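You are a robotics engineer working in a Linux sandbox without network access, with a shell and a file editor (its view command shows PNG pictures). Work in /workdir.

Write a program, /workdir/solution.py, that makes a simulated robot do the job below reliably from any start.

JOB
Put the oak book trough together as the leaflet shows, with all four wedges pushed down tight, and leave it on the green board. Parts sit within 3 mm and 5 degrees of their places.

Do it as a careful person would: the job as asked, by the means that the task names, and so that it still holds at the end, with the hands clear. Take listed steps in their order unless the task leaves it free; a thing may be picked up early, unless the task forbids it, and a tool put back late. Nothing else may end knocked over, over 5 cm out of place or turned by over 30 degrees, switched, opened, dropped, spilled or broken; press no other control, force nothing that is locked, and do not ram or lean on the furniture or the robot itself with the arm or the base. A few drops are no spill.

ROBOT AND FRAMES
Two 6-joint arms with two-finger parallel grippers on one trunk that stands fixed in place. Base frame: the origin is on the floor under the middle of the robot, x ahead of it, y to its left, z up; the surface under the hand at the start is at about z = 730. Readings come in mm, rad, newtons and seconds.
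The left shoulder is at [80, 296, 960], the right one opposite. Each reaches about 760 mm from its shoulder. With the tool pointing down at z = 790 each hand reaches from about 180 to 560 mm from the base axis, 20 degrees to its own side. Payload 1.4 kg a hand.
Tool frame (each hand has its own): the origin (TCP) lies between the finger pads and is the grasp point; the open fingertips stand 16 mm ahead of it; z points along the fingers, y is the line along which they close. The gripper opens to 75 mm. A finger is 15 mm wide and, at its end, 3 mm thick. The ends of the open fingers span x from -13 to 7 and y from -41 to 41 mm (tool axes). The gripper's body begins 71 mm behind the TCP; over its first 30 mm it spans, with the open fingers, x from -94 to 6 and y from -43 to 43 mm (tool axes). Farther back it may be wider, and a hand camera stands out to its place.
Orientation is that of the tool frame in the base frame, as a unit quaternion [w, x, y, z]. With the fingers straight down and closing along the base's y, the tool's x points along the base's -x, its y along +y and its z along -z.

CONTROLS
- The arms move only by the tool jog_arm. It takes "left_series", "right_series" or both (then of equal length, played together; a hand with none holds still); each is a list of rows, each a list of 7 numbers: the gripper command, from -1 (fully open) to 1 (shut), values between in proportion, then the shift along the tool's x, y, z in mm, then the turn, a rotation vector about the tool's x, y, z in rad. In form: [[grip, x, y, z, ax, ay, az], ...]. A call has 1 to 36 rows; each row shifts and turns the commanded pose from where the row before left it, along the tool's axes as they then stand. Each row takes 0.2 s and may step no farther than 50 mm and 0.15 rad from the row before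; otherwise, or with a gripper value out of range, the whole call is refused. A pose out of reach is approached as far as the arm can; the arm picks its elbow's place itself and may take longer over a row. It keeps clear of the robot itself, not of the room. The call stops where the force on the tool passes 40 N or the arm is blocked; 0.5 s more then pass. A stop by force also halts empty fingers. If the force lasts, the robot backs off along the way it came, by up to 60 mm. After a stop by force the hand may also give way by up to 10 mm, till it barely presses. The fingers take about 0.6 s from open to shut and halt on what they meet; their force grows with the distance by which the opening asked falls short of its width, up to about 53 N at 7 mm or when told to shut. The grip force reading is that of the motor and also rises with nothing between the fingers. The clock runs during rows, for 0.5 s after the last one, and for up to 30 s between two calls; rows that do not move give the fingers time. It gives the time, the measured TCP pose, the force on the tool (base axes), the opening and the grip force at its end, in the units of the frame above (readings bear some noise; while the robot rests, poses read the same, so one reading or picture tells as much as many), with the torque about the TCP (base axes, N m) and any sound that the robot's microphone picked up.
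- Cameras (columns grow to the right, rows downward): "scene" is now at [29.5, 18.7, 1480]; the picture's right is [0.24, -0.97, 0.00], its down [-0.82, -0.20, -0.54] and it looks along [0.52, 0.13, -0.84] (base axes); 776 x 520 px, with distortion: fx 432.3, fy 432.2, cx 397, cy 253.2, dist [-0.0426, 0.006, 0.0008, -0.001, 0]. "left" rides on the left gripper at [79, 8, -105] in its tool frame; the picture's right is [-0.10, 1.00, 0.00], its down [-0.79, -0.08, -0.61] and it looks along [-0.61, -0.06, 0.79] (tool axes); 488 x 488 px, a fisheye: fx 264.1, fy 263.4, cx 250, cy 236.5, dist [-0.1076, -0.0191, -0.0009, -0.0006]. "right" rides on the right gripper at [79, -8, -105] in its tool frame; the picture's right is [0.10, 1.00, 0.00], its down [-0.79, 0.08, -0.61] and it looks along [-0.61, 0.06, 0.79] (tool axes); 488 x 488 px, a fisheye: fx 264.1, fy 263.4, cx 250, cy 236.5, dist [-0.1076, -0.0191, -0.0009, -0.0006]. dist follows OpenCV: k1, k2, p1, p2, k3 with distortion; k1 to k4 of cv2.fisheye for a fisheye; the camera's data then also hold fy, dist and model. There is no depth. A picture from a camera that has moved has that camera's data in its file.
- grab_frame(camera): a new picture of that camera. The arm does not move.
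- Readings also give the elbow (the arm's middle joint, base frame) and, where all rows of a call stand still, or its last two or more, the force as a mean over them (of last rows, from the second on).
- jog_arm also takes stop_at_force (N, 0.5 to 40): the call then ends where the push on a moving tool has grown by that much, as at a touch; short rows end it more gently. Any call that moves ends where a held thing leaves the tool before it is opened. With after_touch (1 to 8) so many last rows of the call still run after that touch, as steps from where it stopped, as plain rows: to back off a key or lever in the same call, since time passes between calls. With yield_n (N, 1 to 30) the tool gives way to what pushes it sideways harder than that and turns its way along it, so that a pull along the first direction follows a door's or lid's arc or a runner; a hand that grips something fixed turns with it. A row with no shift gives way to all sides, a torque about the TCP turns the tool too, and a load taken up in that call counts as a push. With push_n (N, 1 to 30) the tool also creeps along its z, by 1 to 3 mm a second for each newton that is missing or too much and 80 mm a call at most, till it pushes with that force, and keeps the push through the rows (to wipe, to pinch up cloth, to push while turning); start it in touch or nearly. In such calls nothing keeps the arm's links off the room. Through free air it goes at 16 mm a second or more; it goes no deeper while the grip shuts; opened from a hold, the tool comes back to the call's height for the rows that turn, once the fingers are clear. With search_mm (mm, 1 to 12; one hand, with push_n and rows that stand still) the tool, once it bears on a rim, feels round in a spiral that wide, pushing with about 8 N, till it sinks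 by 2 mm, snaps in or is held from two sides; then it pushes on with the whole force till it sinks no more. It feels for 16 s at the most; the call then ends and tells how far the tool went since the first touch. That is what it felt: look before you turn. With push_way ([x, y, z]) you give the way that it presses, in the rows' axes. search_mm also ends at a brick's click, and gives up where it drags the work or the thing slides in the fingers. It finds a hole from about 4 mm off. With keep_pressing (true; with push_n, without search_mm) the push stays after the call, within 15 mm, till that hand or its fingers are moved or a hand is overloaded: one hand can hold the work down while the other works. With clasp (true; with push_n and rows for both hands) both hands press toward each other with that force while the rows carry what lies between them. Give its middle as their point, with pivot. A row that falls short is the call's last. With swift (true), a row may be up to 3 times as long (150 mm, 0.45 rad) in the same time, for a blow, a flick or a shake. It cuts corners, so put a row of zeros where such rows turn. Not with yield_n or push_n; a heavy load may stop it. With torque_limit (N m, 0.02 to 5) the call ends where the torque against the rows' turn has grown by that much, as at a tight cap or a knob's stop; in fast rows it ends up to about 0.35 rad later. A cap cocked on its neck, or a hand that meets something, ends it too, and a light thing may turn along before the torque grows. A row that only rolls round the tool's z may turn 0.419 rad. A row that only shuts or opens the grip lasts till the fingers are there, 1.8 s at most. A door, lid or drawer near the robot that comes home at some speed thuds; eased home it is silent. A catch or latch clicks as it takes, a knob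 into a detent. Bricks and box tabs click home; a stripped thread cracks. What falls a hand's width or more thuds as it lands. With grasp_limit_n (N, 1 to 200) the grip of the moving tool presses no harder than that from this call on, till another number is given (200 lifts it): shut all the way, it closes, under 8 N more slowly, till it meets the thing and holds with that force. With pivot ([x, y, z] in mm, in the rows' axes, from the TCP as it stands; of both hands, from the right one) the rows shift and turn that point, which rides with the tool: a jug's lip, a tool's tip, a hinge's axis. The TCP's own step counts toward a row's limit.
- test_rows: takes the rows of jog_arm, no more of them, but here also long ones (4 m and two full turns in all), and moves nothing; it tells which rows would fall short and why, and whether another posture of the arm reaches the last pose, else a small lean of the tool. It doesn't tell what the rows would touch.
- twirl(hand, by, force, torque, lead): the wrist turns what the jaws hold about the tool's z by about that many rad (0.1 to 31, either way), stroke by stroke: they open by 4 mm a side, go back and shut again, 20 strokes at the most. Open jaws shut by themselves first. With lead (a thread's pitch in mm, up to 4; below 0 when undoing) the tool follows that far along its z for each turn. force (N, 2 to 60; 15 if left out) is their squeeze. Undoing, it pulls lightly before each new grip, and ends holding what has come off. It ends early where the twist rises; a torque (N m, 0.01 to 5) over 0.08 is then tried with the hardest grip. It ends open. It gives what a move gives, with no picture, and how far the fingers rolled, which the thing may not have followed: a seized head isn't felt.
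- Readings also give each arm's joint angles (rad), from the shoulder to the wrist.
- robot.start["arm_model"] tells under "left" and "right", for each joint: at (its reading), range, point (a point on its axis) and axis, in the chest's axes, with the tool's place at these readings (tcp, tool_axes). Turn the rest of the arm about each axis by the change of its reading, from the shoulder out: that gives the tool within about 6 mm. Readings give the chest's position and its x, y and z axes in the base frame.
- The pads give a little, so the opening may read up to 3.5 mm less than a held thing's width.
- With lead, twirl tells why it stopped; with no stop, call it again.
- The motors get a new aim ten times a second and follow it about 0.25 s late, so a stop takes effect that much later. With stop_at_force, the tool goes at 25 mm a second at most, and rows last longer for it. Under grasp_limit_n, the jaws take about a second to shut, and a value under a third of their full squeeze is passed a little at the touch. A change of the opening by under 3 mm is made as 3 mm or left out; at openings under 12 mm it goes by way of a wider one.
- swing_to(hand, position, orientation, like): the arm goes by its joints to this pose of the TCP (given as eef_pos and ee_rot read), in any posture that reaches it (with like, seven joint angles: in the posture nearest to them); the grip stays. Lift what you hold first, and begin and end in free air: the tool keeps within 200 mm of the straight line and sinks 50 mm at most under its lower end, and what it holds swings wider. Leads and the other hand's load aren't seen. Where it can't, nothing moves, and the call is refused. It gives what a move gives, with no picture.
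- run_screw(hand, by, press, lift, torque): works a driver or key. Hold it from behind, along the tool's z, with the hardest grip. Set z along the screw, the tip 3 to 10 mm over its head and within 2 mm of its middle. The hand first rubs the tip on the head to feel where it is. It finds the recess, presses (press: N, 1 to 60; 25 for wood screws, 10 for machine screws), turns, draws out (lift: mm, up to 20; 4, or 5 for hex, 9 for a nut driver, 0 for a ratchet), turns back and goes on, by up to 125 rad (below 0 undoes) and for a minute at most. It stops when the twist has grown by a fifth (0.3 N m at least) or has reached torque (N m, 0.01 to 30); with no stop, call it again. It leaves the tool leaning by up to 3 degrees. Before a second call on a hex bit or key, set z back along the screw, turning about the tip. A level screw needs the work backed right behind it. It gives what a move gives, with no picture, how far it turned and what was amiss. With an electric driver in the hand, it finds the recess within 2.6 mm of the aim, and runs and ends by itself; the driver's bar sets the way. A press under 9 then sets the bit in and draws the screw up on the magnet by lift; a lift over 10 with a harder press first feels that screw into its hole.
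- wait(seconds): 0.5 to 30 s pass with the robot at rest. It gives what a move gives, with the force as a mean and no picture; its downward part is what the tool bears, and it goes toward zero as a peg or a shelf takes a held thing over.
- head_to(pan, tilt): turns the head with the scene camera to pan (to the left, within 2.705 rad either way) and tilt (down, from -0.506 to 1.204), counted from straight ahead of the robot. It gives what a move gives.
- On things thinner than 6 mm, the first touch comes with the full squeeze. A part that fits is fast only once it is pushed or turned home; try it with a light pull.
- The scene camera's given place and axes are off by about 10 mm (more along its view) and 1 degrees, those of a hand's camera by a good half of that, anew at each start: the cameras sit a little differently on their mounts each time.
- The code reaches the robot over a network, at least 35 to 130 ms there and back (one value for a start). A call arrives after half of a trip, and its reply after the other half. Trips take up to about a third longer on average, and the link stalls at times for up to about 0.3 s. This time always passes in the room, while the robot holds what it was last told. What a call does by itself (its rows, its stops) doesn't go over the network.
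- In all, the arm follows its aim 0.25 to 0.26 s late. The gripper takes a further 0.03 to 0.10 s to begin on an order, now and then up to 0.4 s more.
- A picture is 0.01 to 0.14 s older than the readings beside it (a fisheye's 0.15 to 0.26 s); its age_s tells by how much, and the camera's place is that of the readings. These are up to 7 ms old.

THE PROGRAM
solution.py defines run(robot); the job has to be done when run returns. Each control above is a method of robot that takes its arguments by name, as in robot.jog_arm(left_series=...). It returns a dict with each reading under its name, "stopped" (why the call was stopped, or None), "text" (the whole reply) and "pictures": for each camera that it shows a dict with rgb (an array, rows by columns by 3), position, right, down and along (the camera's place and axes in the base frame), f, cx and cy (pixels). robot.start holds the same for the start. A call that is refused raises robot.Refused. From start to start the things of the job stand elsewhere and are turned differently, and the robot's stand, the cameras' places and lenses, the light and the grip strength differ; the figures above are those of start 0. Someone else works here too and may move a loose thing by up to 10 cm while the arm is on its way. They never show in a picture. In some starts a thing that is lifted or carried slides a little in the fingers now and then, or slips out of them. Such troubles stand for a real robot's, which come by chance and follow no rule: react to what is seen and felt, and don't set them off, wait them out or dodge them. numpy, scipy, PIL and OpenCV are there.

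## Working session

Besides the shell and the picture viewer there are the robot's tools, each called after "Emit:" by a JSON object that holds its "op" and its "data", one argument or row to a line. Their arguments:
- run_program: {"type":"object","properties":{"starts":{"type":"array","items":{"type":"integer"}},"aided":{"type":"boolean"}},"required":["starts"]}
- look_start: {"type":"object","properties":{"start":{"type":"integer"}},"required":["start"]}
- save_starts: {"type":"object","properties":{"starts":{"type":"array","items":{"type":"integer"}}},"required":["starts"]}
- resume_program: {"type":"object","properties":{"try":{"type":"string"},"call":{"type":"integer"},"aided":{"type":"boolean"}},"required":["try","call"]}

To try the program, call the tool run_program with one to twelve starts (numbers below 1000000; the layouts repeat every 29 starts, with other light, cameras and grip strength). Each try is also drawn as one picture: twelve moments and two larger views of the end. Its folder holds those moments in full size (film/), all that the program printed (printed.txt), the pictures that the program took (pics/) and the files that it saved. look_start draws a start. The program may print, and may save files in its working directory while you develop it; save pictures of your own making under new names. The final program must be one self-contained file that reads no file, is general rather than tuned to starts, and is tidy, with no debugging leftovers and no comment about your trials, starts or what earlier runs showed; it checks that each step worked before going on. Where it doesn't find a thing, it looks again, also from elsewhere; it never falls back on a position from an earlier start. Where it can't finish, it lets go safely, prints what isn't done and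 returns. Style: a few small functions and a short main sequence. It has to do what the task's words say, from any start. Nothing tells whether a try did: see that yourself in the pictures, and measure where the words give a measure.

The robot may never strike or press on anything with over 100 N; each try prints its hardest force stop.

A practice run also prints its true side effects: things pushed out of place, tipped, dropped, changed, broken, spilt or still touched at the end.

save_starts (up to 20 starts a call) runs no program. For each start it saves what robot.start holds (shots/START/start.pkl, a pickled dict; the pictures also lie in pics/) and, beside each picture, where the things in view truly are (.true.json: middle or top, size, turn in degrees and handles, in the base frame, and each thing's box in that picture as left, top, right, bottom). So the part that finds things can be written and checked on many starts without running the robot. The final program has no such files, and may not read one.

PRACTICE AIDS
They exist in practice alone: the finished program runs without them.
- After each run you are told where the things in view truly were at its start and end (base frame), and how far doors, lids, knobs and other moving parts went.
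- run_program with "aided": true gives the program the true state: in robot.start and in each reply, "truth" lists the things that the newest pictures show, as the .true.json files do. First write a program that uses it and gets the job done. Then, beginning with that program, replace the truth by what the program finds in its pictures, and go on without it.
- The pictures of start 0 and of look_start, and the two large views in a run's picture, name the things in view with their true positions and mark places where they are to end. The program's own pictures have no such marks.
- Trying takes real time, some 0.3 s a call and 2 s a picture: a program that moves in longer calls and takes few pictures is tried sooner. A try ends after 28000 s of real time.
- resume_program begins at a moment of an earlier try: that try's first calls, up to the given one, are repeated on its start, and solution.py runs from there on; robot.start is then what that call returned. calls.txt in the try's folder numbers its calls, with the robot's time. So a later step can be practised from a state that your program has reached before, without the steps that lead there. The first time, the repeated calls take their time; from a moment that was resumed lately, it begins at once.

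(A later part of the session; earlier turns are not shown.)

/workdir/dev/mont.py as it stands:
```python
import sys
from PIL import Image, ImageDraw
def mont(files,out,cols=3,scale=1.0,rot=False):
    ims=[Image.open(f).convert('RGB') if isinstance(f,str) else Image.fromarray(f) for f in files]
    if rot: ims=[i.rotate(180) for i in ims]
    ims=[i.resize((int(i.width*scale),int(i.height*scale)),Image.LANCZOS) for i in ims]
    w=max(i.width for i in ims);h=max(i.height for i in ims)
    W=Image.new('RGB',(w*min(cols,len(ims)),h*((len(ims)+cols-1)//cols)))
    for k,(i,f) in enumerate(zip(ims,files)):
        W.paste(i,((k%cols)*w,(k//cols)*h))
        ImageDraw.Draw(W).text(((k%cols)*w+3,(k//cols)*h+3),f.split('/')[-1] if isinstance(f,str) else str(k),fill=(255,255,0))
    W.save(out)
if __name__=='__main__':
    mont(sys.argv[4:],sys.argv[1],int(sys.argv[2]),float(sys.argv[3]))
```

Emit:
{"op": "run_program", "data": {
  "starts": [139,140,141,142,143,144,145,146,147,148,149,150],
  "aided": true
}}

```text
start 139: the program ran to its end; ended at 575 s after 343 calls; force stops 0; side effects: none; picture: runs/042_start139/film.png
truly, at the start (base frame, mm): green board top [526.0, 162.0, 740.0], turned -90.0 degrees; trough shelf middle [561.0, 163.0, 749.0], turned -90.0 degrees; trough rail middle [421.0, 162.0, 762.0], turned -90.0 degrees; trough end middle [555.0, 408.0, 808.0], turned -90.0 degrees; dark wedge middle [468.0, -173.0, 777.0], turned -90.0 degrees; dark wedge middle [508.0, -173.0, 777.0], turned -90.0 degrees; trough end middle [558.0, -82.0, 808.0], turned -90.0 degrees; dark wedge middle [548.0, -172.0, 777.0], turned -90.0 degrees; dark wedge middle [588.0, -172.0, 777.0], turned -90.0 degrees; turned knob middle [675.0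, -512.0, 923.0], turned -90.0 degrees; split spindle middle [664.0, -435.0, 812.0], turned -90.0 degrees; spindle middle [675.0, -559.0, 826.0], turned -90.0 degrees; top rail middle [675.0, -630.0, 896.0], turned -90.0 degrees; book trough parts board middle [526.0, 162.0, 735.0], turned -90.0 degrees; spindle middle [675.0, -606.0, 826.0], turned -90.0 degrees; spindle middle [675.0, -653.0, 826.0], turned -90.0 degrees
truly, at the end (base frame, mm): green board top [526.0, 162.0, 740.0], turned -90.0 degrees; trough shelf middle [485.0, 35.0, 749.0], turned -114.0 degrees; trough rail middle [420.0, 162.0, 762.0], turned -91.0 degrees; trough end middle [585.0, 265.0, 749.0], turned -131.0 degrees; dark wedge middle [468.0, -173.0, 777.0], turned -90.0 degrees; dark wedge middle [508.0, -173.0, 777.0], turned -90.0 degrees; trough end middle [559.0, -82.0, 808.0], turned -90.0 degrees; dark wedge middle [548.0, -172.0, 777.0], turned -90.0 degrees; dark wedge middle [588.0, -172.0, 777.0], turned -90.0 degrees; turned knob middle [675.0, -512.0, 923.0], turned -90.0 degrees; split spindle middle [664.0, -435.0, 812.0], turned -90.0 degrees; wedge block middle [528.0, -173.0, 755.0], turned -90.0 degrees; spindle middle [675.0, -559.0, 826.0], turned -90.0 degrees; book trough parts board middle [526.0, 162.0, 735.0], turned -90.0 degrees; top rail middle [675.0, -630.0, 896.0], turned -90.0 degrees
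While putting the shelf on: the arm was stopped: INJECTED ('end', 'left', 0)
While putting the shelf on: the left hand cannot get at the end
While putting the shelf on: the left hand cannot get at the end
While putting the shelf on: the left hand cannot get at the end
While putting the shelf on: the left hand cannot get at the end
While putting the shelf on: the left hand cannot get at the end
While putting the shelf on: the left hand cannot get at the end
While putting the shelf on: the left hand cannot get at the end
Stopped: putting the shelf on fails again and again
Not done: putting the shelf on; wedging the shelf on the left; putting the rail on; wedging the rail on the left; putting the end on; wedging the shelf on the right; wedging the rail on the right

start 140: the program ran to its end; ended at 882 s after 689 calls; force stops 0; side effects: none; picture: runs/042_start140/film.png
truly, at the start (base frame, mm): green board top [431.0, 126.0, 740.0], turned -88.0 degrees; trough shelf middle [466.0, 127.0, 749.0], turned -88.0 degrees; trough rail middle [326.0, 122.0, 762.0], turned -88.0 degrees; trough end middle [452.0, 372.0, 808.0], turned -88.0 degrees; dark wedge middle [383.0, -211.0, 777.0], turned -88.0 degrees; dark wedge middle [423.0, -210.0, 777.0], turned -88.0 degrees; trough end middle [470.0, -118.0, 808.0], turned -88.0 degrees; dark wedge middle [463.0, -208.0, 777.0], turned -88.0 degrees; dark wedge middle [503.0, -207.0, 777.0], turned -88.0 degrees; book trough parts board middle [431.0, 126.0, 735.0], turned -88.0 degrees; wedge block middle [443.0, -209.0, 755.0], turned -88.0 degrees
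truly, at the end (base frame, mm): green board top [431.0, 126.0, 740.0], turned -88.0 degrees; trough shelf middle [374.0, 69.0, 779.0], turned -90.0 degrees; trough rail middle [440.0, 70.0, 845.0], turned -90.0 degrees; trough end middle [394.0, 188.0, 808.0], turned -90.0 degrees; dark wedge middle [373.0, 204.0, 776.0], turned -90.0 degrees; dark wedge middle [439.0, 204.0, 842.0], turned 90.0 degrees; trough end middle [396.0, -50.0, 808.0], turned -89.0 degrees; dark wedge middle [452.0, -193.0, 777.0], turned -88.0 degrees; dark wedge middle [492.0, -192.0, 777.0], turned -88.0 degrees; book trough parts board middle [431.0, 126.0, 735.0], turned -88.0 degrees; wedge block middle [432.0, -194.0, 755.0], turned -88.0 degrees; book trough leaflet middle [743.0, 41.0, 863.0], turned -91.0 degrees
While putting the shelf on: the arm was stopped: INJECTED ('shelf', 'right', 0)
While putting the rail on: the arm was stopped: INJECTED ('rail', 'right', 0)
While wedging the rail on the left: the arm was stopped: INJECTED ('end', 'left', 2)
While wedging the rail on the left: the wedge has moved
While wedging the rail on the left: the wedge has slid in the right hand
cap

start 141: the program ran to its end; ended at 673 s after 526 calls; force stops 0; side effects: none; picture: runs/042_start141/film.png
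truly, at the start (base frame, mm): green board top [481.0, -55.0, 740.0], turned -90.0 degrees; trough shelf middle [516.0, -55.0, 749.0], turned -90.0 degrees; trough rail middle [376.0, -56.0, 762.0], turned -90.0 degrees; trough end middle [511.0, 190.0, 808.0], turned -90.0 degrees; dark wedge middle [422.0, -391.0, 777.0], turned -90.0 degrees; dark wedge middle [462.0, -390.0, 777.0], turned -90.0 degrees; trough end middle [512.0, -300.0, 808.0], turned -90.0 degrees; dark wedge middle [502.0, -390.0, 777.0], turned -90.0 degrees; dark wedge middle [542.0, -390.0, 777.0], turned -90.0 degrees; wedge block middle [482.0, -390.0, 755.0], turned -90.0 degrees; turned knob middle [625.0, -662.0, 923.0], turned -90.0 degrees
truly, at the end (base frame, mm): green board top [481.0, -55.0, 740.0], turned -90.0 degrees; trough shelf middle [422.0, 23.0, 779.0], turned -90.0 degrees; trough rail middle [489.0, 23.0, 845.0], turned -90.0 degrees; trough end middle [443.0, 142.0, 808.0], turned -90.0 degrees; dark wedge middle [422.0, 157.0, 776.0], turned -90.0 degrees; dark wedge middle [487.0, 158.0, 842.0], turned -90.0 degrees; trough end middle [444.0, -97.0, 808.0], turned -89.0 degrees; dark wedge middle [449.0, -381.0, 777.0], turned -114.0 degrees; dark wedge middle [486.0, -398.0, 777.0], turned -114.0 degrees; book trough parts board middle [481.0, -55.0, 735.0], turned -90.0 degrees; wedge block middle [431.0, -373.0, 755.0], turned -114.0 degrees; book trough leaflet middle [802.0, 1.0, 863.0], turned -86.0 degrees
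While putting the rail on: the arm was stopped: INJECTED ('end', 'left', 1)
While putting the rail on: the end has slid in the left hand
cap

start 142: the program ran to its end; ended at 692 s after 422 calls; force stops 0; side effects: none; picture: runs/042_start142/film.png
truly, at the start (base frame, mm): green board top [526.0, 117.0, 740.0], turned -89.0 degrees; trough shelf middle [561.0, 118.0, 749.0], turned -89.0 degrees; trough rail middle [421.0, 115.0, 762.0], turned -89.0 degrees; trough end middle [552.0, 363.0, 808.0], turned -89.0 degrees; dark wedge middle [472.0, -219.0, 777.0], turned -89.0 degrees; dark wedge middle [512.0, -218.0, 777.0], turned -89.0 degrees; trough end middle [560.0, -127.0, 808.0], turned -89.0 degrees; dark wedge middle [552.0, -218.0, 777.0], turned -89.0 degrees; dark wedge middle [592.0, -217.0, 777.0], turned -89.0 degrees; turned knob middle [675.0, -562.0, 923.0], turned -90.0 degrees; split spindle middle [664.0, -485.0, 812.0], turned -90.0 degrees; spindle middle [675.0, -610.0, 826.0], turned -90.0 degrees; book trough parts board middle [526.0, 117.0, 735.0], turned -89.0 degrees; top rail middle [675.0, -680.0, 896.0], turned -90.0 degrees; spindle middle [675.0, -657.0, 826.0], turned -90.0 degrees; split spindle middle [716.0, -485.0, 812.0], turned 10.0 degrees
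truly, at the end (base frame, mm): green board top [526.0, 117.0, 740.0], turned -89.0 degrees; trough shelf middle [496.0, 13.0, 749.0], turned -109.0 degrees; trough rail middle [414.0, 118.0, 762.0], turned -90.0 degrees; trough end middle [544.0, 260.0, 749.0], turned -158.0 degrees; dark wedge middle [472.0, -219.0, 777.0], turned -89.0 degrees; dark wedge middle [512.0, -218.0, 777.0], turned -89.0 degrees; trough end middle [560.0, -127.0, 808.0], turned -89.0 degrees; dark wedge middle [552.0, -218.0, 777.0], turned -89.0 degrees; dark wedge middle [592.0, -217.0, 777.0], turned -89.0 degrees; wedge block middle [532.0, -218.0, 755.0], turned -89.0 degrees; turned knob middle [675.0, -562.0, 923.0], turned -90.0 degrees; split spindle middle [664.0, -485.0, 812.0], turned -90.0 degrees
While putting the shelf on: the arm was stopped: INJECTED ('end', 'left', 0)
While putting the shelf on: the left hand cannot reach its place
While putting the shelf on: the left hand cannot reach its place
While putting the shelf on: the left hand cannot get at the end
While putting the shelf on: the left hand cannot get at the end
While putting the shelf on: the left hand cannot get at the end
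While putting the shelf on: the left hand cannot get at the end
While putting the shelf on: the left hand cannot get at the end
Stopped: putting the shelf on fails again and again
Not done: putting the shelf on; wedging the shelf on the left; putting the rail on; wedging the rail on the left; putting the end on; wedging the shelf on the right; wedging the rail on the right

start 143: the program ran to its end; ended at 1159 s after 896 calls; force stops 0; side effects: none; picture: runs/042_start143/film.png
truly, at the start (base frame, mm): green board top [392.0, 64.0, 740.0], turned -90.0 degrees; trough shelf middle [427.0, 64.0, 749.0], turned -90.0 degrees; trough rail middle [287.0, 64.0, 762.0], turned -90.0 degrees; trough end middle [422.0, 309.0, 808.0], turned -90.0 degrees; dark wedge middle [333.0, -271.0, 777.0], turned -90.0 degrees; dark wedge middle [373.0, -271.0, 777.0], turned -90.0 degrees; trough end middle [422.0, -181.0, 808.0], turned -90.0 degrees; dark wedge middle [413.0, -271.0, 777.0], turned -90.0 degrees; dark wedge middle [453.0, -271.0, 777.0], turned -90.0 degrees; wedge block middle [393.0, -271.0, 755.0], turned -90.0 degrees; book trough parts board middle [392.0, 64.0, 735.0], turned -90.0 degrees; split spindle middle [514.0, -535.0, 812.0], turned -90.0 degrees; split spindle middle [566.0, -535.0, 812.0], turned 10.0 degrees; spindle block middle [540.0, -535.0, 741.0], turned -90.0 degrees
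truly, at the end (base frame, mm): green board top [392.0, 64.0, 740.0], turned -90.0 degrees; trough shelf middle [386.0, 105.0, 779.0], turned -81.0 degrees; trough rail middle [452.0, 115.0, 845.0], turned -81.0 degrees; trough end middle [390.0, 226.0, 808.0], turned -81.0 degrees; dark wedge middle [367.0, 238.0, 777.0], turned -81.0 degrees; dark wedge middle [431.0, 248.0, 842.0], turned -81.0 degrees; trough end middle [425.0, -10.0, 808.0], turned -81.0 degrees; dark wedge middle [402.0, -259.0, 777.0], turned -98.0 degrees; dark wedge middle [441.0, -265.0, 777.0], turned -98.0 degrees; book trough parts board middle [392.0, 64.0, 735.0], turned -90.0 degrees; wedge block middle [382.0, -256.0, 755.0], turned -98.0 degrees; book trough leaflet middle [720.0, 77.0, 863.0], turned -83.0 degrees
While wedging the rail on the left: the wedge does not enter
While wedging the rail on the left: the wedge does not enter
While putting the rail on: the arm was stopped: out of reach
While putting the rail on: the arm was stopped: out of reach
While putting the end on: the arm was stopped: INJECTED ('end', 'left', 2)
While putting the end on: the end has slid in the left hand
cap

start 144: the program ran to its end; ended at 987 s after 721 calls; force stops 0; side effects: none; picture: runs/042_start144/film.png
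truly, at the start (base frame, mm): green board top [435.0, 4.0, 740.0], turned -89.0 degrees; trough shelf middle [470.0, 4.0, 749.0], turned -89.0 degrees; trough rail middle [330.0, 3.0, 762.0], turned -89.0 degrees; trough end middle [463.0, 249.0, 808.0], turned -89.0 degrees; dark wedge middle [379.0, -332.0, 777.0], turned -89.0 degrees; dark wedge middle [419.0, -331.0, 777.0], turned -89.0 degrees; trough end middle [468.0, -241.0, 808.0], turned -89.0 degrees; dark wedge middle [459.0, -331.0, 777.0], turned -89.0 degrees; dark wedge middle [499.0, -331.0, 777.0], turned -89.0 degrees; book trough parts board middle [435.0, 4.0, 735.0], turned -89.0 degrees; wedge block middle [439.0, -331.0, 755.0], turned -89.0 degrees; turned knob middle [575.0, -662.0, 923.0], turned -90.0 degrees; split spindle middle [564.0, -585.0, 812.0], turned -90.0 degrees; split spindle middle [616.0, -585.0, 812.0], turned 10.0 degrees; spindle middle [575.0, -710.0, 826.0], turned -90.0 degrees; spindle block middle [590.0, -585.0, 741.0], turned -90.0 degrees
truly, at the end (base frame, mm): green board top [435.0, 4.0, 740.0], turned -89.0 degrees; trough shelf middle [351.0, 48.0, 779.0], turned -92.0 degrees; trough rail middle [417.0, 47.0, 845.0], turned -92.0 degrees; trough end middle [375.0, 167.0, 808.0], turned -91.0 degrees; dark wedge middle [354.0, 183.0, 777.0], turned -91.0 degrees; dark wedge middle [421.0, 181.0, 842.0], turned -91.0 degrees; trough end middle [369.0, -72.0, 808.0], turned -90.0 degrees; dark wedge middle [424.0, -320.0, 777.0], turned -105.0 degrees; dark wedge middle [463.0, -330.0, 777.0], turned -105.0 degrees; book trough parts board middle [435.0, 4.0, 735.0], turned -89.0 degrees; wedge block middle [405.0, -314.0, 755.0], turned -105.0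 degrees; book trough leaflet middle [740.0, 32.0, 863.0], turned -95.0 degrees
While putting the shelf on: the arm was stopped: INJECTED ('end', 'left', 0)
While wedging the shelf on the left: the wedge does not go down
While wedging the shelf on the left: the wedge has moved
While putting the rail on: the arm was stopped: INJECTED ('end', 'left', 1)
While putting the end on: the arm was stopped: INJECTED ('end', 'right', 0)
While putting the end on: the end was not found
cap

start 145: the program ran to its end; ended at 813 s after 588 calls; force stops 0; side effects: trough wedge00 is still touched; picture: runs/042_start145/film.png
truly, at the start (base frame, mm): green board top [432.0, 170.0, 740.0], turned -88.0 degrees; trough shelf middle [467.0, 171.0, 749.0], turned -88.0 degrees; trough rail middle [327.0, 166.0, 762.0], turned -88.0 degrees; trough end middle [453.0, 416.0, 808.0], turned -88.0 degrees; dark wedge middle [384.0, -167.0, 777.0], turned -88.0 degrees; dark wedge middle [424.0, -166.0, 777.0], turned -88.0 degrees; trough end middle [471.0, -74.0, 808.0], turned -88.0 degrees; dark wedge middle [464.0, -164.0, 777.0], turned -88.0 degrees; dark wedge middle [504.0, -163.0, 777.0], turned -88.0 degrees; turned knob middle [575.0, -512.0, 923.0], turned -90.0 degrees; split spindle middle [564.0, -435.0, 812.0], turned -90.0 degrees; book trough parts board middle [432.0, 170.0, 735.0], turned -88.0 degrees; spindle middle [575.0, -559.0, 826.0], turned -90.0 degrees; split spindle middle [616.0, -435.0, 812.0], turned 10.0 degrees; wedge block middle [444.0, -165.0, 755.0], turned -88.0 degrees; top rail middle [575.0, -630.0, 896.0], turned -90.0 degrees
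truly, at the end (base frame, mm): green board top [432.0, 169.0, 740.0], turned -88.0 degrees; trough shelf middle [429.0, 269.0, 768.0], turned -63.0 degrees; trough rail middle [327.0, 166.0, 762.0], turned -88.0 degrees; trough end middle [396.0, 381.0, 809.0], turned -63.0 degrees; dark wedge middle [369.0, 387.0, 788.0], turned -63.0 degrees; dark wedge middle [405.0, -173.0, 777.0], turned -88.0 degrees; trough end middle [471.0, -74.0, 808.0], turned -88.0 degrees; dark wedge middle [445.0, -172.0, 777.0], turned -88.0 degrees; dark wedge middle [485.0, -170.0, 777.0], turned -88.0 degrees; book trough parts board middle [432.0, 169.0, 735.0], turned -88.0 degrees; turned knob middle [575.0, -512.0, 923.0], turned -90.0 degrees; split spindle middle [564.0, -435.0, 812.0], turned -90.0 degrees; spindle middle [575.0, -559.0, 826.0], turned -90.0 degrees; top rail middle [575.0, -630.0, 896.0], turned -90.0 degrees; spindle middle [575.0, -606.0, 826.0], turned -90.0 degrees; split spindle middle [616.0, -435.0, 812.0], turned 10.0 degrees
While putting the shelf on: the arm was stopped: INJECTED ('shelf', 'right', 0)
While wedging the shelf on the left: the wedge does not go down
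While wedging the shelf on the left: the wedge does not go down
While wedging the shelf on the left: the wedge does not go down
While wedging the shelf on the left: the wedge does not go down
While wedging the shelf on the left: the wedge does not go down
While wedging the shelf on the left: the wedge does not go down
While wedging the shelf on the left: the wedge does not go down
While wedging the shelf on the left: the wedge does not go down
cap

start 146: the program ran to its end; ended at 726 s after 505 calls; force stops 0; side effects: none; picture: runs/042_start146/film.png
truly, at the start (base frame, mm): green board top [445.0, -56.0, 740.0], turned -90.0 degrees; trough shelf middle [480.0, -56.0, 749.0], turned -90.0 degrees; trough rail middle [340.0, -57.0, 762.0], turned -90.0 degrees; trough end middle [473.0, 189.0, 808.0], turned -90.0 degrees; dark wedge middle [388.0, -392.0, 777.0], turned -90.0 degrees; dark wedge middle [428.0, -391.0, 777.0], turned -90.0 degrees; trough end middle [477.0, -301.0, 808.0], turned -90.0 degrees; dark wedge middle [468.0, -391.0, 777.0], turned -90.0 degrees; dark wedge middle [508.0, -391.0, 777.0], turned -90.0 degrees; wedge block middle [448.0, -391.0, 755.0], turned -90.0 degrees; split spindle middle [564.0, -635.0, 812.0], turned -90.0 degrees; turned knob middle [575.0, -712.0, 923.0], turned -90.0 degrees
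truly, at the end (base frame, mm): green board top [445.0, -56.0, 740.0], turned -90.0 degrees; trough shelf middle [337.0, 80.0, 767.0], turned -101.0 degrees; trough rail middle [400.0, 59.0, 825.0], turned -101.0 degrees; trough end middle [379.0, 189.0, 809.0], turned -101.0 degrees; dark wedge middle [362.0, 212.0, 780.0], turned -101.0 degrees; dark wedge middle [425.0, 190.0, 848.0], turned -101.0 degrees; trough end middle [467.0, -190.0, 749.0], turned -159.0 degrees; dark wedge middle [418.0, -363.0, 777.0], turned -113.0 degrees; dark wedge middle [455.0, -378.0, 777.0], turned -113.0 degrees; wedge block middle [400.0, -355.0, 755.0], turned -113.0 degrees; split spindle middle [564.0, -635.0, 812.0], turned -90.0 degrees; turned knob middle [575.0, -712.0, 923.0], turned -90.0 degrees; split spindle middle [616.0, -635.0, 812.0], turned 10.0 degrees; spindle block middle [590.0, -635.0, 741.0], turned -90.0 degrees
While putting the rail on: the arm was stopped: INJECTED ('rail', 'right', 0)
While putting the end on: the arm was stopped: INJECTED ('end', 'right', 0)
While putting the end on: the right hand cannot get at the end
While putting the end on: the right hand cannot get at the end
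While putting the end on: the right hand cannot get at the end
While putting the end on: the right hand cannot get at the end
While putting the end on: the right hand cannot get at the end
While putting the end on: the right hand cannot get at the end
While putting the end on: the right hand cannot get at the end
cap

start 147: the program ran to its end; ended at 719 s after 517 calls; force stops 0; side effects: none; picture: runs/042_start147/film.png
truly, at the start (base frame, mm): green board top [438.0, 33.0, 740.0], turned -89.0 degrees; trough shelf middle [473.0, 34.0, 749.0], turned -89.0 degrees; trough rail middle [333.0, 31.0, 762.0], turned -89.0 degrees; trough end middle [462.0, 279.0, 808.0], turned -89.0 degrees; dark wedge middle [387.0, -303.0, 777.0], turned -89.0 degrees; dark wedge middle [427.0, -302.0, 777.0], turned -89.0 degrees; trough end middle [474.0, -211.0, 808.0], turned -89.0 degrees; dark wedge middle [467.0, -301.0, 777.0], turned -89.0 degrees; dark wedge middle [507.0, -300.0, 777.0], turned -89.0 degrees; book trough parts board middle [438.0, 33.0, 735.0], turned -89.0 degrees; wedge block middle [447.0, -302.0, 755.0], turned -89.0 degrees; turned knob middle [575.0, -612.0, 923.0], turned -90.0 degrees; split spindle middle [564.0, -535.0, 812.0], turned -90.0 degrees; spindle middle [575.0, -660.0, 826.0], turned -90.0 degrees; split spindle middle [616.0, -535.0, 812.0], turned 10.0 degrees; top rail middle [575.0, -730.0, 896.0], turned -90.0 degrees
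truly, at the end (base frame, mm): green board top [438.0, 33.0, 740.0], turned -89.0 degrees; trough shelf middle [326.0, 167.0, 767.0], turned -100.0 degrees; trough rail middle [389.0, 147.0, 828.0], turned -100.0 degrees; trough end middle [367.0, 276.0, 809.0], turned -100.0 degrees; dark wedge middle [349.0, 300.0, 780.0], turned -100.0 degrees; dark wedge middle [412.0, 279.0, 844.0], turned -100.0 degrees; trough end middle [470.0, -85.0, 749.0], turned -125.0 degrees; dark wedge middle [433.0, -293.0, 777.0], turned -104.0 degrees; dark wedge middle [472.0, -303.0, 777.0], turned -104.0 degrees; wedge block middle [414.0, -288.0, 755.0], turned -104.0 degrees; turned knob middle [575.0, -612.0, 923.0], turned -90.0 degrees; split spindle middle [564.0, -535.0, 812.0], turned -90.0 degrees; split spindle middle [616.0, -535.0, 812.0], turned 10.0 degrees; spindle middle [575.0, -660.0, 826.0], turned -90.0 degrees; spindle block middle [590.0, -535.0, 741.0], turned -90.0 degrees; top rail middle [575.0, -730.0, 896.0], turned -90.0 degrees
While putting the rail on: the arm was stopped: INJECTED ('end', 'left', 1)
While putting the end on: the arm was stopped: INJECTED ('end', 'right', 0)
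While putting the end on: the right hand cannot get at the end
While putting the end on: the right hand cannot get at the end
While putting the end on: the right hand cannot get at the end
While putting the end on: the right hand cannot get at the end
While putting the end on: the right hand cannot get at the end
While putting the end on: the right hand cannot get at the end
While putting the end on: the right hand cannot get at the end
cap

start 148: the program ran to its end; ended at 839 s after 634 calls; force stops 0; side effects: none; picture: runs/042_start148/film.png
truly, at the start (base frame, mm): green board top [432.0, 81.0, 740.0], turned -90.0 degrees; trough shelf middle [467.0, 81.0, 749.0], turned -90.0 degrees; trough rail middle [327.0, 81.0, 762.0], turned -90.0 degrees; trough end middle [462.0, 326.0, 808.0], turned -90.0 degrees; dark wedge middle [373.0, -254.0, 777.0], turned -90.0 degrees; dark wedge middle [413.0, -254.0, 777.0], turned -90.0 degrees; trough end middle [462.0, -164.0, 808.0], turned -90.0 degrees; dark wedge middle [453.0, -254.0, 777.0], turned -90.0 degrees; dark wedge middle [493.0, -254.0, 777.0], turned -90.0 degrees; turned knob middle [575.0, -562.0, 923.0], turned -90.0 degrees; split spindle middle [564.0, -485.0, 812.0], turned -90.0 degrees; wedge block middle [433.0, -254.0, 755.0], turned -90.0 degrees; spindle middle [575.0, -609.0, 826.0], turned -90.0 degrees; top rail middle [575.0, -680.0, 896.0], turned -90.0 degrees; split spindle middle [616.0, -485.0, 812.0], turned 10.0 degrees; spindle middle [575.0, -656.0, 826.0], turned -90.0 degrees
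truly, at the end (base frame, mm): trough shelf middle [398.0, 44.0, 779.0], turned -90.0 degrees; trough rail middle [464.0, 44.0, 845.0], turned -90.0 degrees; trough end middle [420.0, 163.0, 808.0], turned -90.0 degrees; dark wedge middle [399.0, 179.0, 777.0], turned -90.0 degrees; dark wedge middle [465.0, 178.0, 842.0], turned -90.0 degrees; trough end middle [418.0, -76.0, 808.0], turned -90.0 degrees; dark wedge middle [452.0, -263.0, 777.0], turned -98.0 degrees; dark wedge middle [492.0, -269.0, 777.0], turned -98.0 degrees; book trough parts board middle [432.0, 81.0, 735.0], turned -90.0 degrees; wedge block middle [432.0, -260.0, 755.0], turned -98.0 degrees; book trough leaflet middle [723.0, 120.0, 863.0], turned -89.0 degrees
While putting the shelf on: the arm was stopped: INJECTED ('shelf', 'right', 0)
While putting the rail on: the arm was stopped: INJECTED ('end', 'left', 1)
While wedging the rail on the left: the arm was stopped: INJECTED ('end', 'left', 2)
While wedging the rail on the left: the end has slid in the left hand
cap

start 149: the program ran to its end; ended at 969 s after 830 calls; force stops 0; side effects: none; picture: runs/042_start149/film.png
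truly, at the start (base frame, mm): green board top [444.0, -24.0, 740.0], turned -90.0 degrees; trough shelf middle [479.0, -24.0, 749.0], turned -90.0 degrees; trough rail middle [339.0, -24.0, 762.0], turned -90.0 degrees; trough end middle [475.0, 221.0, 808.0], turned -90.0 degrees; dark wedge middle [384.0, -359.0, 777.0], turned -90.0 degrees; dark wedge middle [424.0, -359.0, 777.0], turned -90.0 degrees; trough end middle [474.0, -269.0, 808.0], turned -90.0 degrees; dark wedge middle [464.0, -359.0, 777.0], turned -90.0 degrees; dark wedge middle [504.0, -359.0, 777.0], turned -90.0 degrees; book trough parts board middle [444.0, -24.0, 735.0], turned -90.0 degrees; wedge block middle [444.0, -359.0, 755.0], turned -90.0 degrees
truly, at the end (base frame, mm): trough shelf middle [415.0, 69.0, 779.0], turned -84.0 degrees; trough rail middle [480.0, 76.0, 845.0], turned -84.0 degrees; trough end middle [422.0, 189.0, 808.0], turned -84.0 degrees; dark wedge middle [400.0, 202.0, 776.0], turned -84.0 degrees; dark wedge middle [465.0, 209.0, 842.0], turned -84.0 degrees; trough end middle [448.0, -48.0, 808.0], turned -84.0 degrees; dark wedge middle [433.0, -350.0, 777.0], turned -114.0 degrees; dark wedge middle [469.0, -367.0, 777.0], turned -114.0 degrees; book trough parts board middle [444.0, -24.0, 735.0], turned -90.0 degrees; wedge block middle [415.0, -342.0, 755.0], turned -114.0 degrees; book trough leaflet middle [749.0, 7.0, 863.0], turned -85.0 degrees
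While putting the shelf on: the arm was stopped: INJECTED ('shelf', 'right', 0)
While putting the shelf on: the arm was stopped: stopped in row 4 (right hand): the held thing left the tool; the commanded pose is now the measured one
While putting the rail on: the arm was stopped: INJECTED ('rail', 'right', 0)
cap

start 150: the program ran to its end; ended at 751 s after 544 calls; force stops 0; side effects: none; picture: runs/042_start150/film.png
truly, at the start (base frame, mm): green board top [437.0, -40.0, 740.0], turned -89.0 degrees; trough shelf middle [472.0, -39.0, 749.0], turned -89.0 degrees; trough rail middle [332.0, -41.0, 762.0], turned -89.0 degrees; trough end middle [463.0, 206.0, 808.0], turned -89.0 degrees; dark wedge middle [383.0, -376.0, 777.0], turned -89.0 degrees; dark wedge middle [423.0, -375.0, 777.0], turned -89.0 degrees; trough end middle [471.0, -284.0, 808.0], turned -89.0 degrees; dark wedge middle [463.0, -374.0, 777.0], turned -89.0 degrees; dark wedge middle [503.0, -374.0, 777.0], turned -89.0 degrees; wedge block middle [443.0, -375.0, 755.0], turned -89.0 degrees; book trough parts board middle [437.0, -40.0, 735.0], turned -89.0 degrees; split spindle middle [564.0, -635.0, 812.0], turned -90.0 degrees; split spindle middle [616.0, -635.0, 812.0], turned 10.0 degrees; spindle block middle [590.0, -635.0, 741.0], turned -90.0 degrees
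truly, at the end (base frame, mm): trough shelf middle [425.0, 29.0, 779.0], turned -90.0 degrees; trough rail middle [491.0, 29.0, 845.0], turned -90.0 degrees; trough end middle [447.0, 148.0, 808.0], turned -90.0 degrees; dark wedge middle [425.0, 164.0, 776.0], turned -90.0 degrees; dark wedge middle [492.0, 164.0, 842.0], turned -90.0 degrees; trough end middle [446.0, -90.0, 808.0], turned -89.0 degrees; dark wedge middle [433.0, -367.0, 777.0], turned -113.0 degrees; dark wedge middle [470.0, -383.0, 777.0], turned -113.0 degrees; book trough parts board middle [437.0, -40.0, 735.0], turned -89.0 degrees; wedge block middle [415.0, -359.0, 755.0], turned -113.0 degrees; book trough leaflet middle [736.0, -80.0, 863.0], turned -91.0 degrees
While putting the shelf on: the arm was stopped: INJECTED ('shelf', 'right', 0)
While putting the rail on: the arm was stopped: INJECTED ('rail', 'right', 0)
cap
```

```bash
cd /workdir; grep -l "left the tool" runs/0[0-4]*/printed.txt | while read f; do grep -H "left the tool" $f | grep -v INJ | grep "end on\|left hand)" | cut -c1-170; done; grep "trough end" runs/030_start47/truth.txt | tail -5; grep -B12 -A3 "left the tool" runs/030_start47/log.txt | cut -c1-150; for s in 139 142 144 146 147; do grep -A1 "INJECT drop ('end', '[a-z]*', 0" runs/042_start$s/log.txt | grep INJECT\ drop; done; python3 dev/mont.py /tmp/m.jpg 2 0.5 $(for s in 139 142 146 147; do ls runs/042_start$s/v*_scene.jpg | tail -1; done)
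```

```text
runs/030_start47/printed.txt:While putting the end on: the right hand was stopped: stopped in row 5 (right hand): the held thing left the tool; the commanded pose is now 
runs/040_start135/printed.txt:While putting the end on: the arm was stopped: stopped in row 6 (left hand): the held thing left the tool; the commanded pose is now the mea
runs/040_start137/printed.txt:While putting the rail on: the arm was stopped: stopped in row 5 (left hand): the held thing left the tool; the commanded pose is now the me
runs/041_start135/printed.txt:While putting the end on: the arm was stopped: stopped in row 6 (left hand): the held thing left the tool; the commanded pose is now the mea
175 1034.4 trough end [411. 166. 808.] [18.0, 140.0, 135.0] -88.0
175 1034.4 trough end [420. -75. 808.] [18.0, 140.0, 135.0] -88.0
176 1039.1 trough end [411. 165. 808.] [18.0, 140.0, 135.0] -88.0
183 1062.5 trough end [411. 164. 808.] [18.0, 140.0, 135.0] -88.0
183 1062.5 trough end [420. -74. 808.] [18.0, 140.0, 135.0] -88.0
lift right hand 8
  look 139 t=812 (0.2s) 0.98 r[-0.7  0.9 -0.6 -0.   0.1 -0. ] s0.95/86 r0.98/196 e0.98/171 b0.99/94 w1.00/41 w1.00/38
  choose best_grasp [-18.   0.  98.   0. 145.   0.] 1.00 (0.0s)
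  choose best_grasp [-18.   0.  98.   0. 145.   0.] 1.00 (0.0s)
take left hand end
  look 140 t=819 (0.3s) 0.96 l[-2.   1.5 -0.6  0.2 -0.  -0.2] s1.00/211 r0.91/172 e0.94/82 e0.99/165 b0.94/17 w1.00/21 w0.70/27 w1.00/14
       tilt 8.4 s L0.1 [ 0.4 11.6] R82.5 r L1.9 [ 1.7 -1.6] R72.4 ws+1 4.3 wr+1 -1.8
  look 141 t=822 (0.2s) 0.95 l[-0.1 -1.3  0.5  0.1  0.1 -0.2] s1.00/217 r0.87/167 e0.92/86 e0.97/189 w0.96/25 w0.92/26
  look 142 t=826 (0.4s) 0.95 l[ 0.2 -0.  -0.2 -0.  -0.1  0.1] s1.00/212 r0.83/157 e0.91/65 e0.99/200 w1.00/30 w1.00/27
bring_together end
  choose bring_together [419.44 168.44 740.     0.     0.     1.12] 1.00 (0.0s)
  choose make_way  0.99 (0.0s)
PRINT While putting the end on: the right hand was stopped: stopped in row 5 (right hand): the held thing left the tool; the commanded pose is now the
recover False
set_aside left hand
  look 143 t=832 (0.6s) 0.86 l[ 7.2  1.2 -1.1  0.4  0.2  0.7] s1.00/213 r0.85/157 e0.28/79 e0.99/143 b0.00/14 w1.00/30
INJECT drop ('end', 'left', 0) 3 8 [593.26 271.17 778.64   0.37  -2.59 -19.16]
INJECT drop ('end', 'left', 0) 2 7 [561.24 264.54 774.96  -0.15  -2.03  -9.72]
INJECT drop ('end', 'left', 0) 3 4 [475.98 225.52 753.59  -0.15  -1.34  -0.02]
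INJECT drop ('end', 'right', 0) 5 6 [ 394.66 -134.09  770.69   -2.69   -2.21    0.64]
INJECT drop ('end', 'right', 0) 2 6 [ 464.7  -189.56  767.1    -2.42   -1.56    0.78]
INJECT drop ('end', 'right', 0) 3 6 [454.88 -80.09 774.01  -2.43  -3.27  11.72]
```

View /tmp/m.jpg

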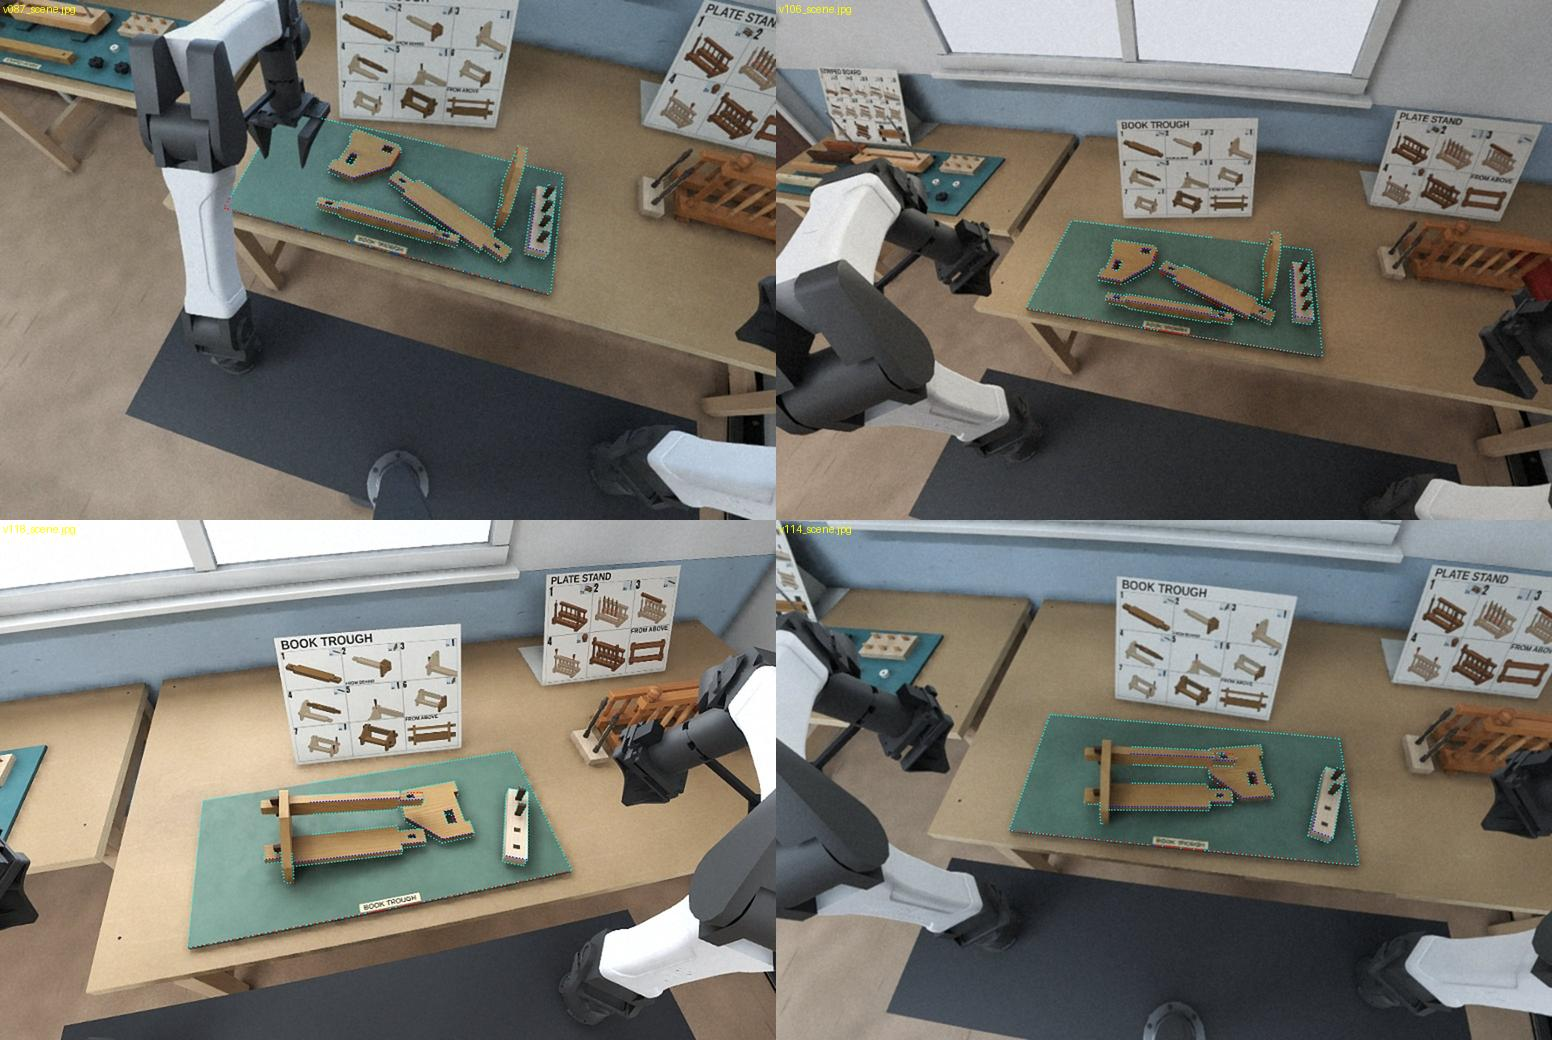

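```bash
cd /workdir; wc -l src/*.py; cat src/a_geom.py src/b_kit.py
```

```text
  134 src/a_geom.py
   71 src/b_kit.py
  221 src/c_see.py
   39 src/d_kin.py
  234 src/e_hand.py
  153 src/f_bench.py
  131 src/f_find.py
  172 src/g_move.py
  290 src/h_grip.py
  190 src/i_join.py
  159 src/j_wedge.py
   89 src/z_main.py
 1883 total
import collections
import contextlib
import functools
import itertools

import cv2
import numpy as np
from scipy.spatial import ConvexHull
from scipy.spatial.distance import cdist
from scipy.spatial.transform import Rotation

# ---------------------------------------------------------------- poses (4 x 4, mm)

X, Y, Z = np.eye(3)
norm = np.linalg.norm


def pose(at=(0, 0, 0), turn=(0, 0, 0)):
    """A pose from a position and a rotation vector (rad) or matrix."""
    T = np.eye(4)
    T[:3, :3] = turn if np.ndim(turn) == 2 else Rotation.from_rotvec(turn).as_matrix()
    T[:3, 3] = at
    return T


def shift(x=0.0, y=0.0, z=0.0):
    return pose((x, y, z))


def spin(axis, degrees):
    return pose(turn=axis * np.radians(degrees))


def inv(T):
    return pose(-T[:3, :3].T @ T[:3, 3], T[:3, :3].T)


def apply(T, points):
    return np.asarray(points, float) @ T[:3, :3].T + T[:3, 3]


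def rotvec(T):
    return Rotation.from_matrix(T[:3, :3]).as_rotvec()


def gap(A, B):
    """Shift and turn (base axes) that take pose A to pose B."""
    return np.r_[B[:3, 3] - A[:3, 3], rotvec(B @ inv(A))]


def moved(T, step):
    """Pose T shifted and turned about its own origin (base axes)."""
    return pose(T[:3, 3] + step[:3], pose(turn=step[3:])[:3, :3] @ T[:3, :3])


def lever(arm):
    """Turns a small motion about one point into the same motion about a point `arm` from it."""
    return np.block([[np.eye(3), np.cross(np.eye(3), arm).T], [np.zeros((3, 3)), np.eye(3)]])


def between(A, B, step):
    """Poses along the straight way from A to B, about `step` mm apart."""
    change = gap(A, B)
    count = int(max(norm(change[:3]), 300 * norm(change[3:])) / step) + 1
    return [moved(A, change * k / count) for k in range(1, count + 1)]


def heading(T):
    return np.degrees(np.arctan2(T[1, 0] - T[0, 1], T[0, 0] + T[1, 1]))


# ---------------------------------------------------------------- shapes


def box(xs, ys, zs):
    return np.array(list(itertools.product(xs, ys, zs)), float)


def planes(corners):
    return np.unique(ConvexHull(corners).equations.round(6), axis=0)


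def span(faces, origin, rays):
    """Where the rays enter and leave a convex body, in ray lengths."""
    slope = rays @ faces[:, :3].T
    slope[np.abs(slope) < 1e-9] = 1e-9
    t = -(faces[:, :3] @ origin + faces[:, 3]) / slope
    return np.where(slope < 0, t, 0).max(1).clip(0), np.where(slope > 0, t, 1e9).min(1)


class Shape:
    """Convex solids less convex holes, with points sampled along their sharp edges."""

    def __init__(self, solids, holes=(), colour="oak", pitch=1.5):
        self.solids, self.holes = [planes(c) for c in solids], [planes(c) for c in holes]
        self.pieces, self.corners, self.colour, self.pitch = solids, np.vstack(solids), colour, pitch
        edges = [self.edges(c, 1) for c in solids] + [self.edges(c, -1) for c in holes]
        self.points, self.along, self.side_a, self.side_b = (np.vstack(e) for e in zip(*edges))

    def contains(self, points, margin=0.0):
        def within(bodies, grow):
            return sum(((points @ f[:, :3].T + f[:, 3] < grow).all(-1) for f in bodies), np.zeros(points.shape[:-1], bool))
        return within(self.solids, margin) & ~within(self.holes, -margin)

    def distance(self, points):
        return np.min([(points @ f[:, :3].T + f[:, 3]).max(1) for f in self.solids], axis=0)

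    def edges(self, corners, sign):
        """Point, direction and both face normals along the outer edges that this piece makes."""
        faces, rows = planes(corners), []
        on = np.abs(corners @ faces[:, :3].T + faces[:, 3]) < 1e-3
        for i, j in itertools.combinations(range(len(corners)), 2):
            shared = faces[on[i] & on[j], :3] * sign
            if len(shared) == 2:
                length = norm(corners[j] - corners[i])
                along, n = (corners[j] - corners[i]) / length, int(length / self.pitch)
                for k in range(n):
                    p = corners[i] + along * length * (k + 0.5) / n
                    rows += [(p, along, shared[0] * s, shared[1] * t) for s, t in ([(1, 1)] if sign > 0 else [(1, -1), (-1, 1)])]
        p, along, a, b = (np.array(c) for c in zip(*rows))
        probes = [self.contains(p + 0.05 * (a * s + b * t)) for s, t in ((-1, -1), (1, -0.9), (-0.9, 1), (1, 1))]
        keep = probes[0] & ~probes[1] & ~probes[2] & ~probes[3]
        return p[keep], along[keep], a[keep], b[keep]

    def first_hit(self, origin, rays):
        """How far along each ray (in ray lengths) the shape begins."""
        first = np.full(len(rays), np.inf)
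        holes = [span(f, origin, rays) for f in self.holes]
        for faces in self.solids:
            near, far = span(faces, origin, rays)
            for enter, leave in holes:
                near = np.where((enter <= near + 1e-4) & (leave > near) & (leave > enter), leave + 1e-4, near)
            first = np.where(near < far, np.minimum(first, near), first)
        return first


# ---------------------------------------------------------------- the kit
# Part axes, as in the finished trough: x to the back, y to the left, z up.

TABLE_Z, BOARD_Z = 730.0, 740.0
SHOULDER, TIP = 110.0, 164.0
ENTRY = TIP - SHOULDER
END_HALF = 9.0
SLOT_Y, SLOT_HALF = (126.2, 142.7), 4.2
MORTISE = {"shelf": (-21.0, 39.2), "rail": (45.2, 105.7)}
TENON = {"shelf": (16.0, 9.0), "rail": (9.0, 12.0)}
BODY = {"shelf": (29.0, 9.0), "rail": (9.0, 22.0)}
WEDGE_LENGTH, TIGHT = 64.0, 45.0
POCKETS = (-60, -20, 20, 60)
WEIGHT = {"shelf": 2.0, "rail": 1.5, "end": 1.8, "block": 1.1, "wedge": 0.05}


def bar_shape(kind):
    (w, h), (a, b) = BODY[kind], TENON[kind]
    tenons = np.vstack([box((-a, a), (1.5 - TIP, TIP - 1.5), (-b, b)), box((1.5 - a, a - 1.5), (-TIP, TIP), (1.5 - b, b - 1.5))])
    slots = [box((-SLOT_HALF, SLOT_HALF), np.multiply(SLOT_Y, s), (-b, b)) for s in (1, -1)]
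    return Shape([box((-w, w), (-SHOULDER, SHOULDER), (-h, h)), tenons], slots)


def end_shape():
    faces = (-END_HALF, END_HALF)
    outline = [(x, y, z) for x, z in ((-70, 0), (70, 0), (70, 125), (60, 135), (0, 135), (-70, 70)) for y in faces]
    holes = [np.vstack([box((-40, 40), faces, [0]), box((-40, 25), faces, [11.3])])]
    for kind, (x, z) in MORTISE.items():
        a, b = np.add(TENON[kind], 0.6)
        holes.append(box((x - a, x + a), faces, (z - b, z + b)))
    return Shape([np.array(outline, float)], holes)


SHAPES = {
    "board": Shape([box((-165, 165), (-380, 380), (-1, 0))], colour="green", pitch=4),
    "shelf": bar_shape("shelf"),
    "rail": bar_shape("rail"),
    "end": end_shape(),
    "block": Shape([box((-85, 85), (-22, 22), (0, 30))], colour="pale"),
    "wedge": Shape([np.vstack([box((-x, x), (-y, y), [z]) for x, y, z in
                               ((3, 4.1, 0), (3.8, 4.85, 0.8), (3.8, 8.35, 63.2), (3, 7.6, WEDGE_LENGTH))])], colour="dark", pitch=1),
}


def seat_of(kind):
    """Where a bar or the right end sits, in the axes of the left end."""
    if kind == "end":
        return shift(y=-2 * (SHOULDER + END_HALF))
    return shift(MORTISE[kind][0], -SHOULDER - END_HALF, MORTISE[kind][1])


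def slot_of(kind, side, depth=TIGHT, short=0.0):
    """A wedge whose tip is so far down its slot, in the axes of a bar that is so far short of home.

    At first its head leans away from the end; lower down its tip keeps away from the mortise's rim."""
    middle, lean = (np.interp(depth, (8, 22, TIGHT), values) for values in ((135.5, 136.6, 135.35), (7, 2, 3.2)))
    return shift(0, side * (middle + short / 2), TENON[kind][1]) @ spin(X, -lean * side) @ shift(z=-depth)


def finger_shape(sign):
    levels = [box((back, 7), (0, sign * thick), [z]) for z, back, thick in
              ((15, -6, 1.3), (-5, -22.5, 4.8), (-14, -28, 6.5), (-37, -43, 16), (-51.5, -57, 22), (-64, -57, 22))]
    return Shape([np.vstack(pair) for pair in zip(levels, levels[1:])], colour="grey")


FINGERS = {sign: finger_shape(sign) for sign in (1, -1)}
PALM = Shape([box((-94, 6), (-43, 43), (-101, -65))], pitch=10)
FINGER_POINTS = np.vstack([box(np.linspace(back, 7, int(-back / 12) + 2), (0, thick), [z]) for z, back, thick in
                           ((16, -7, 3), (6, -15, 4), (-5, -24, 5), (-15, -33, 7), (-26, -44, 12), (-38, -58, 17), (-52, -98, 22))])
```

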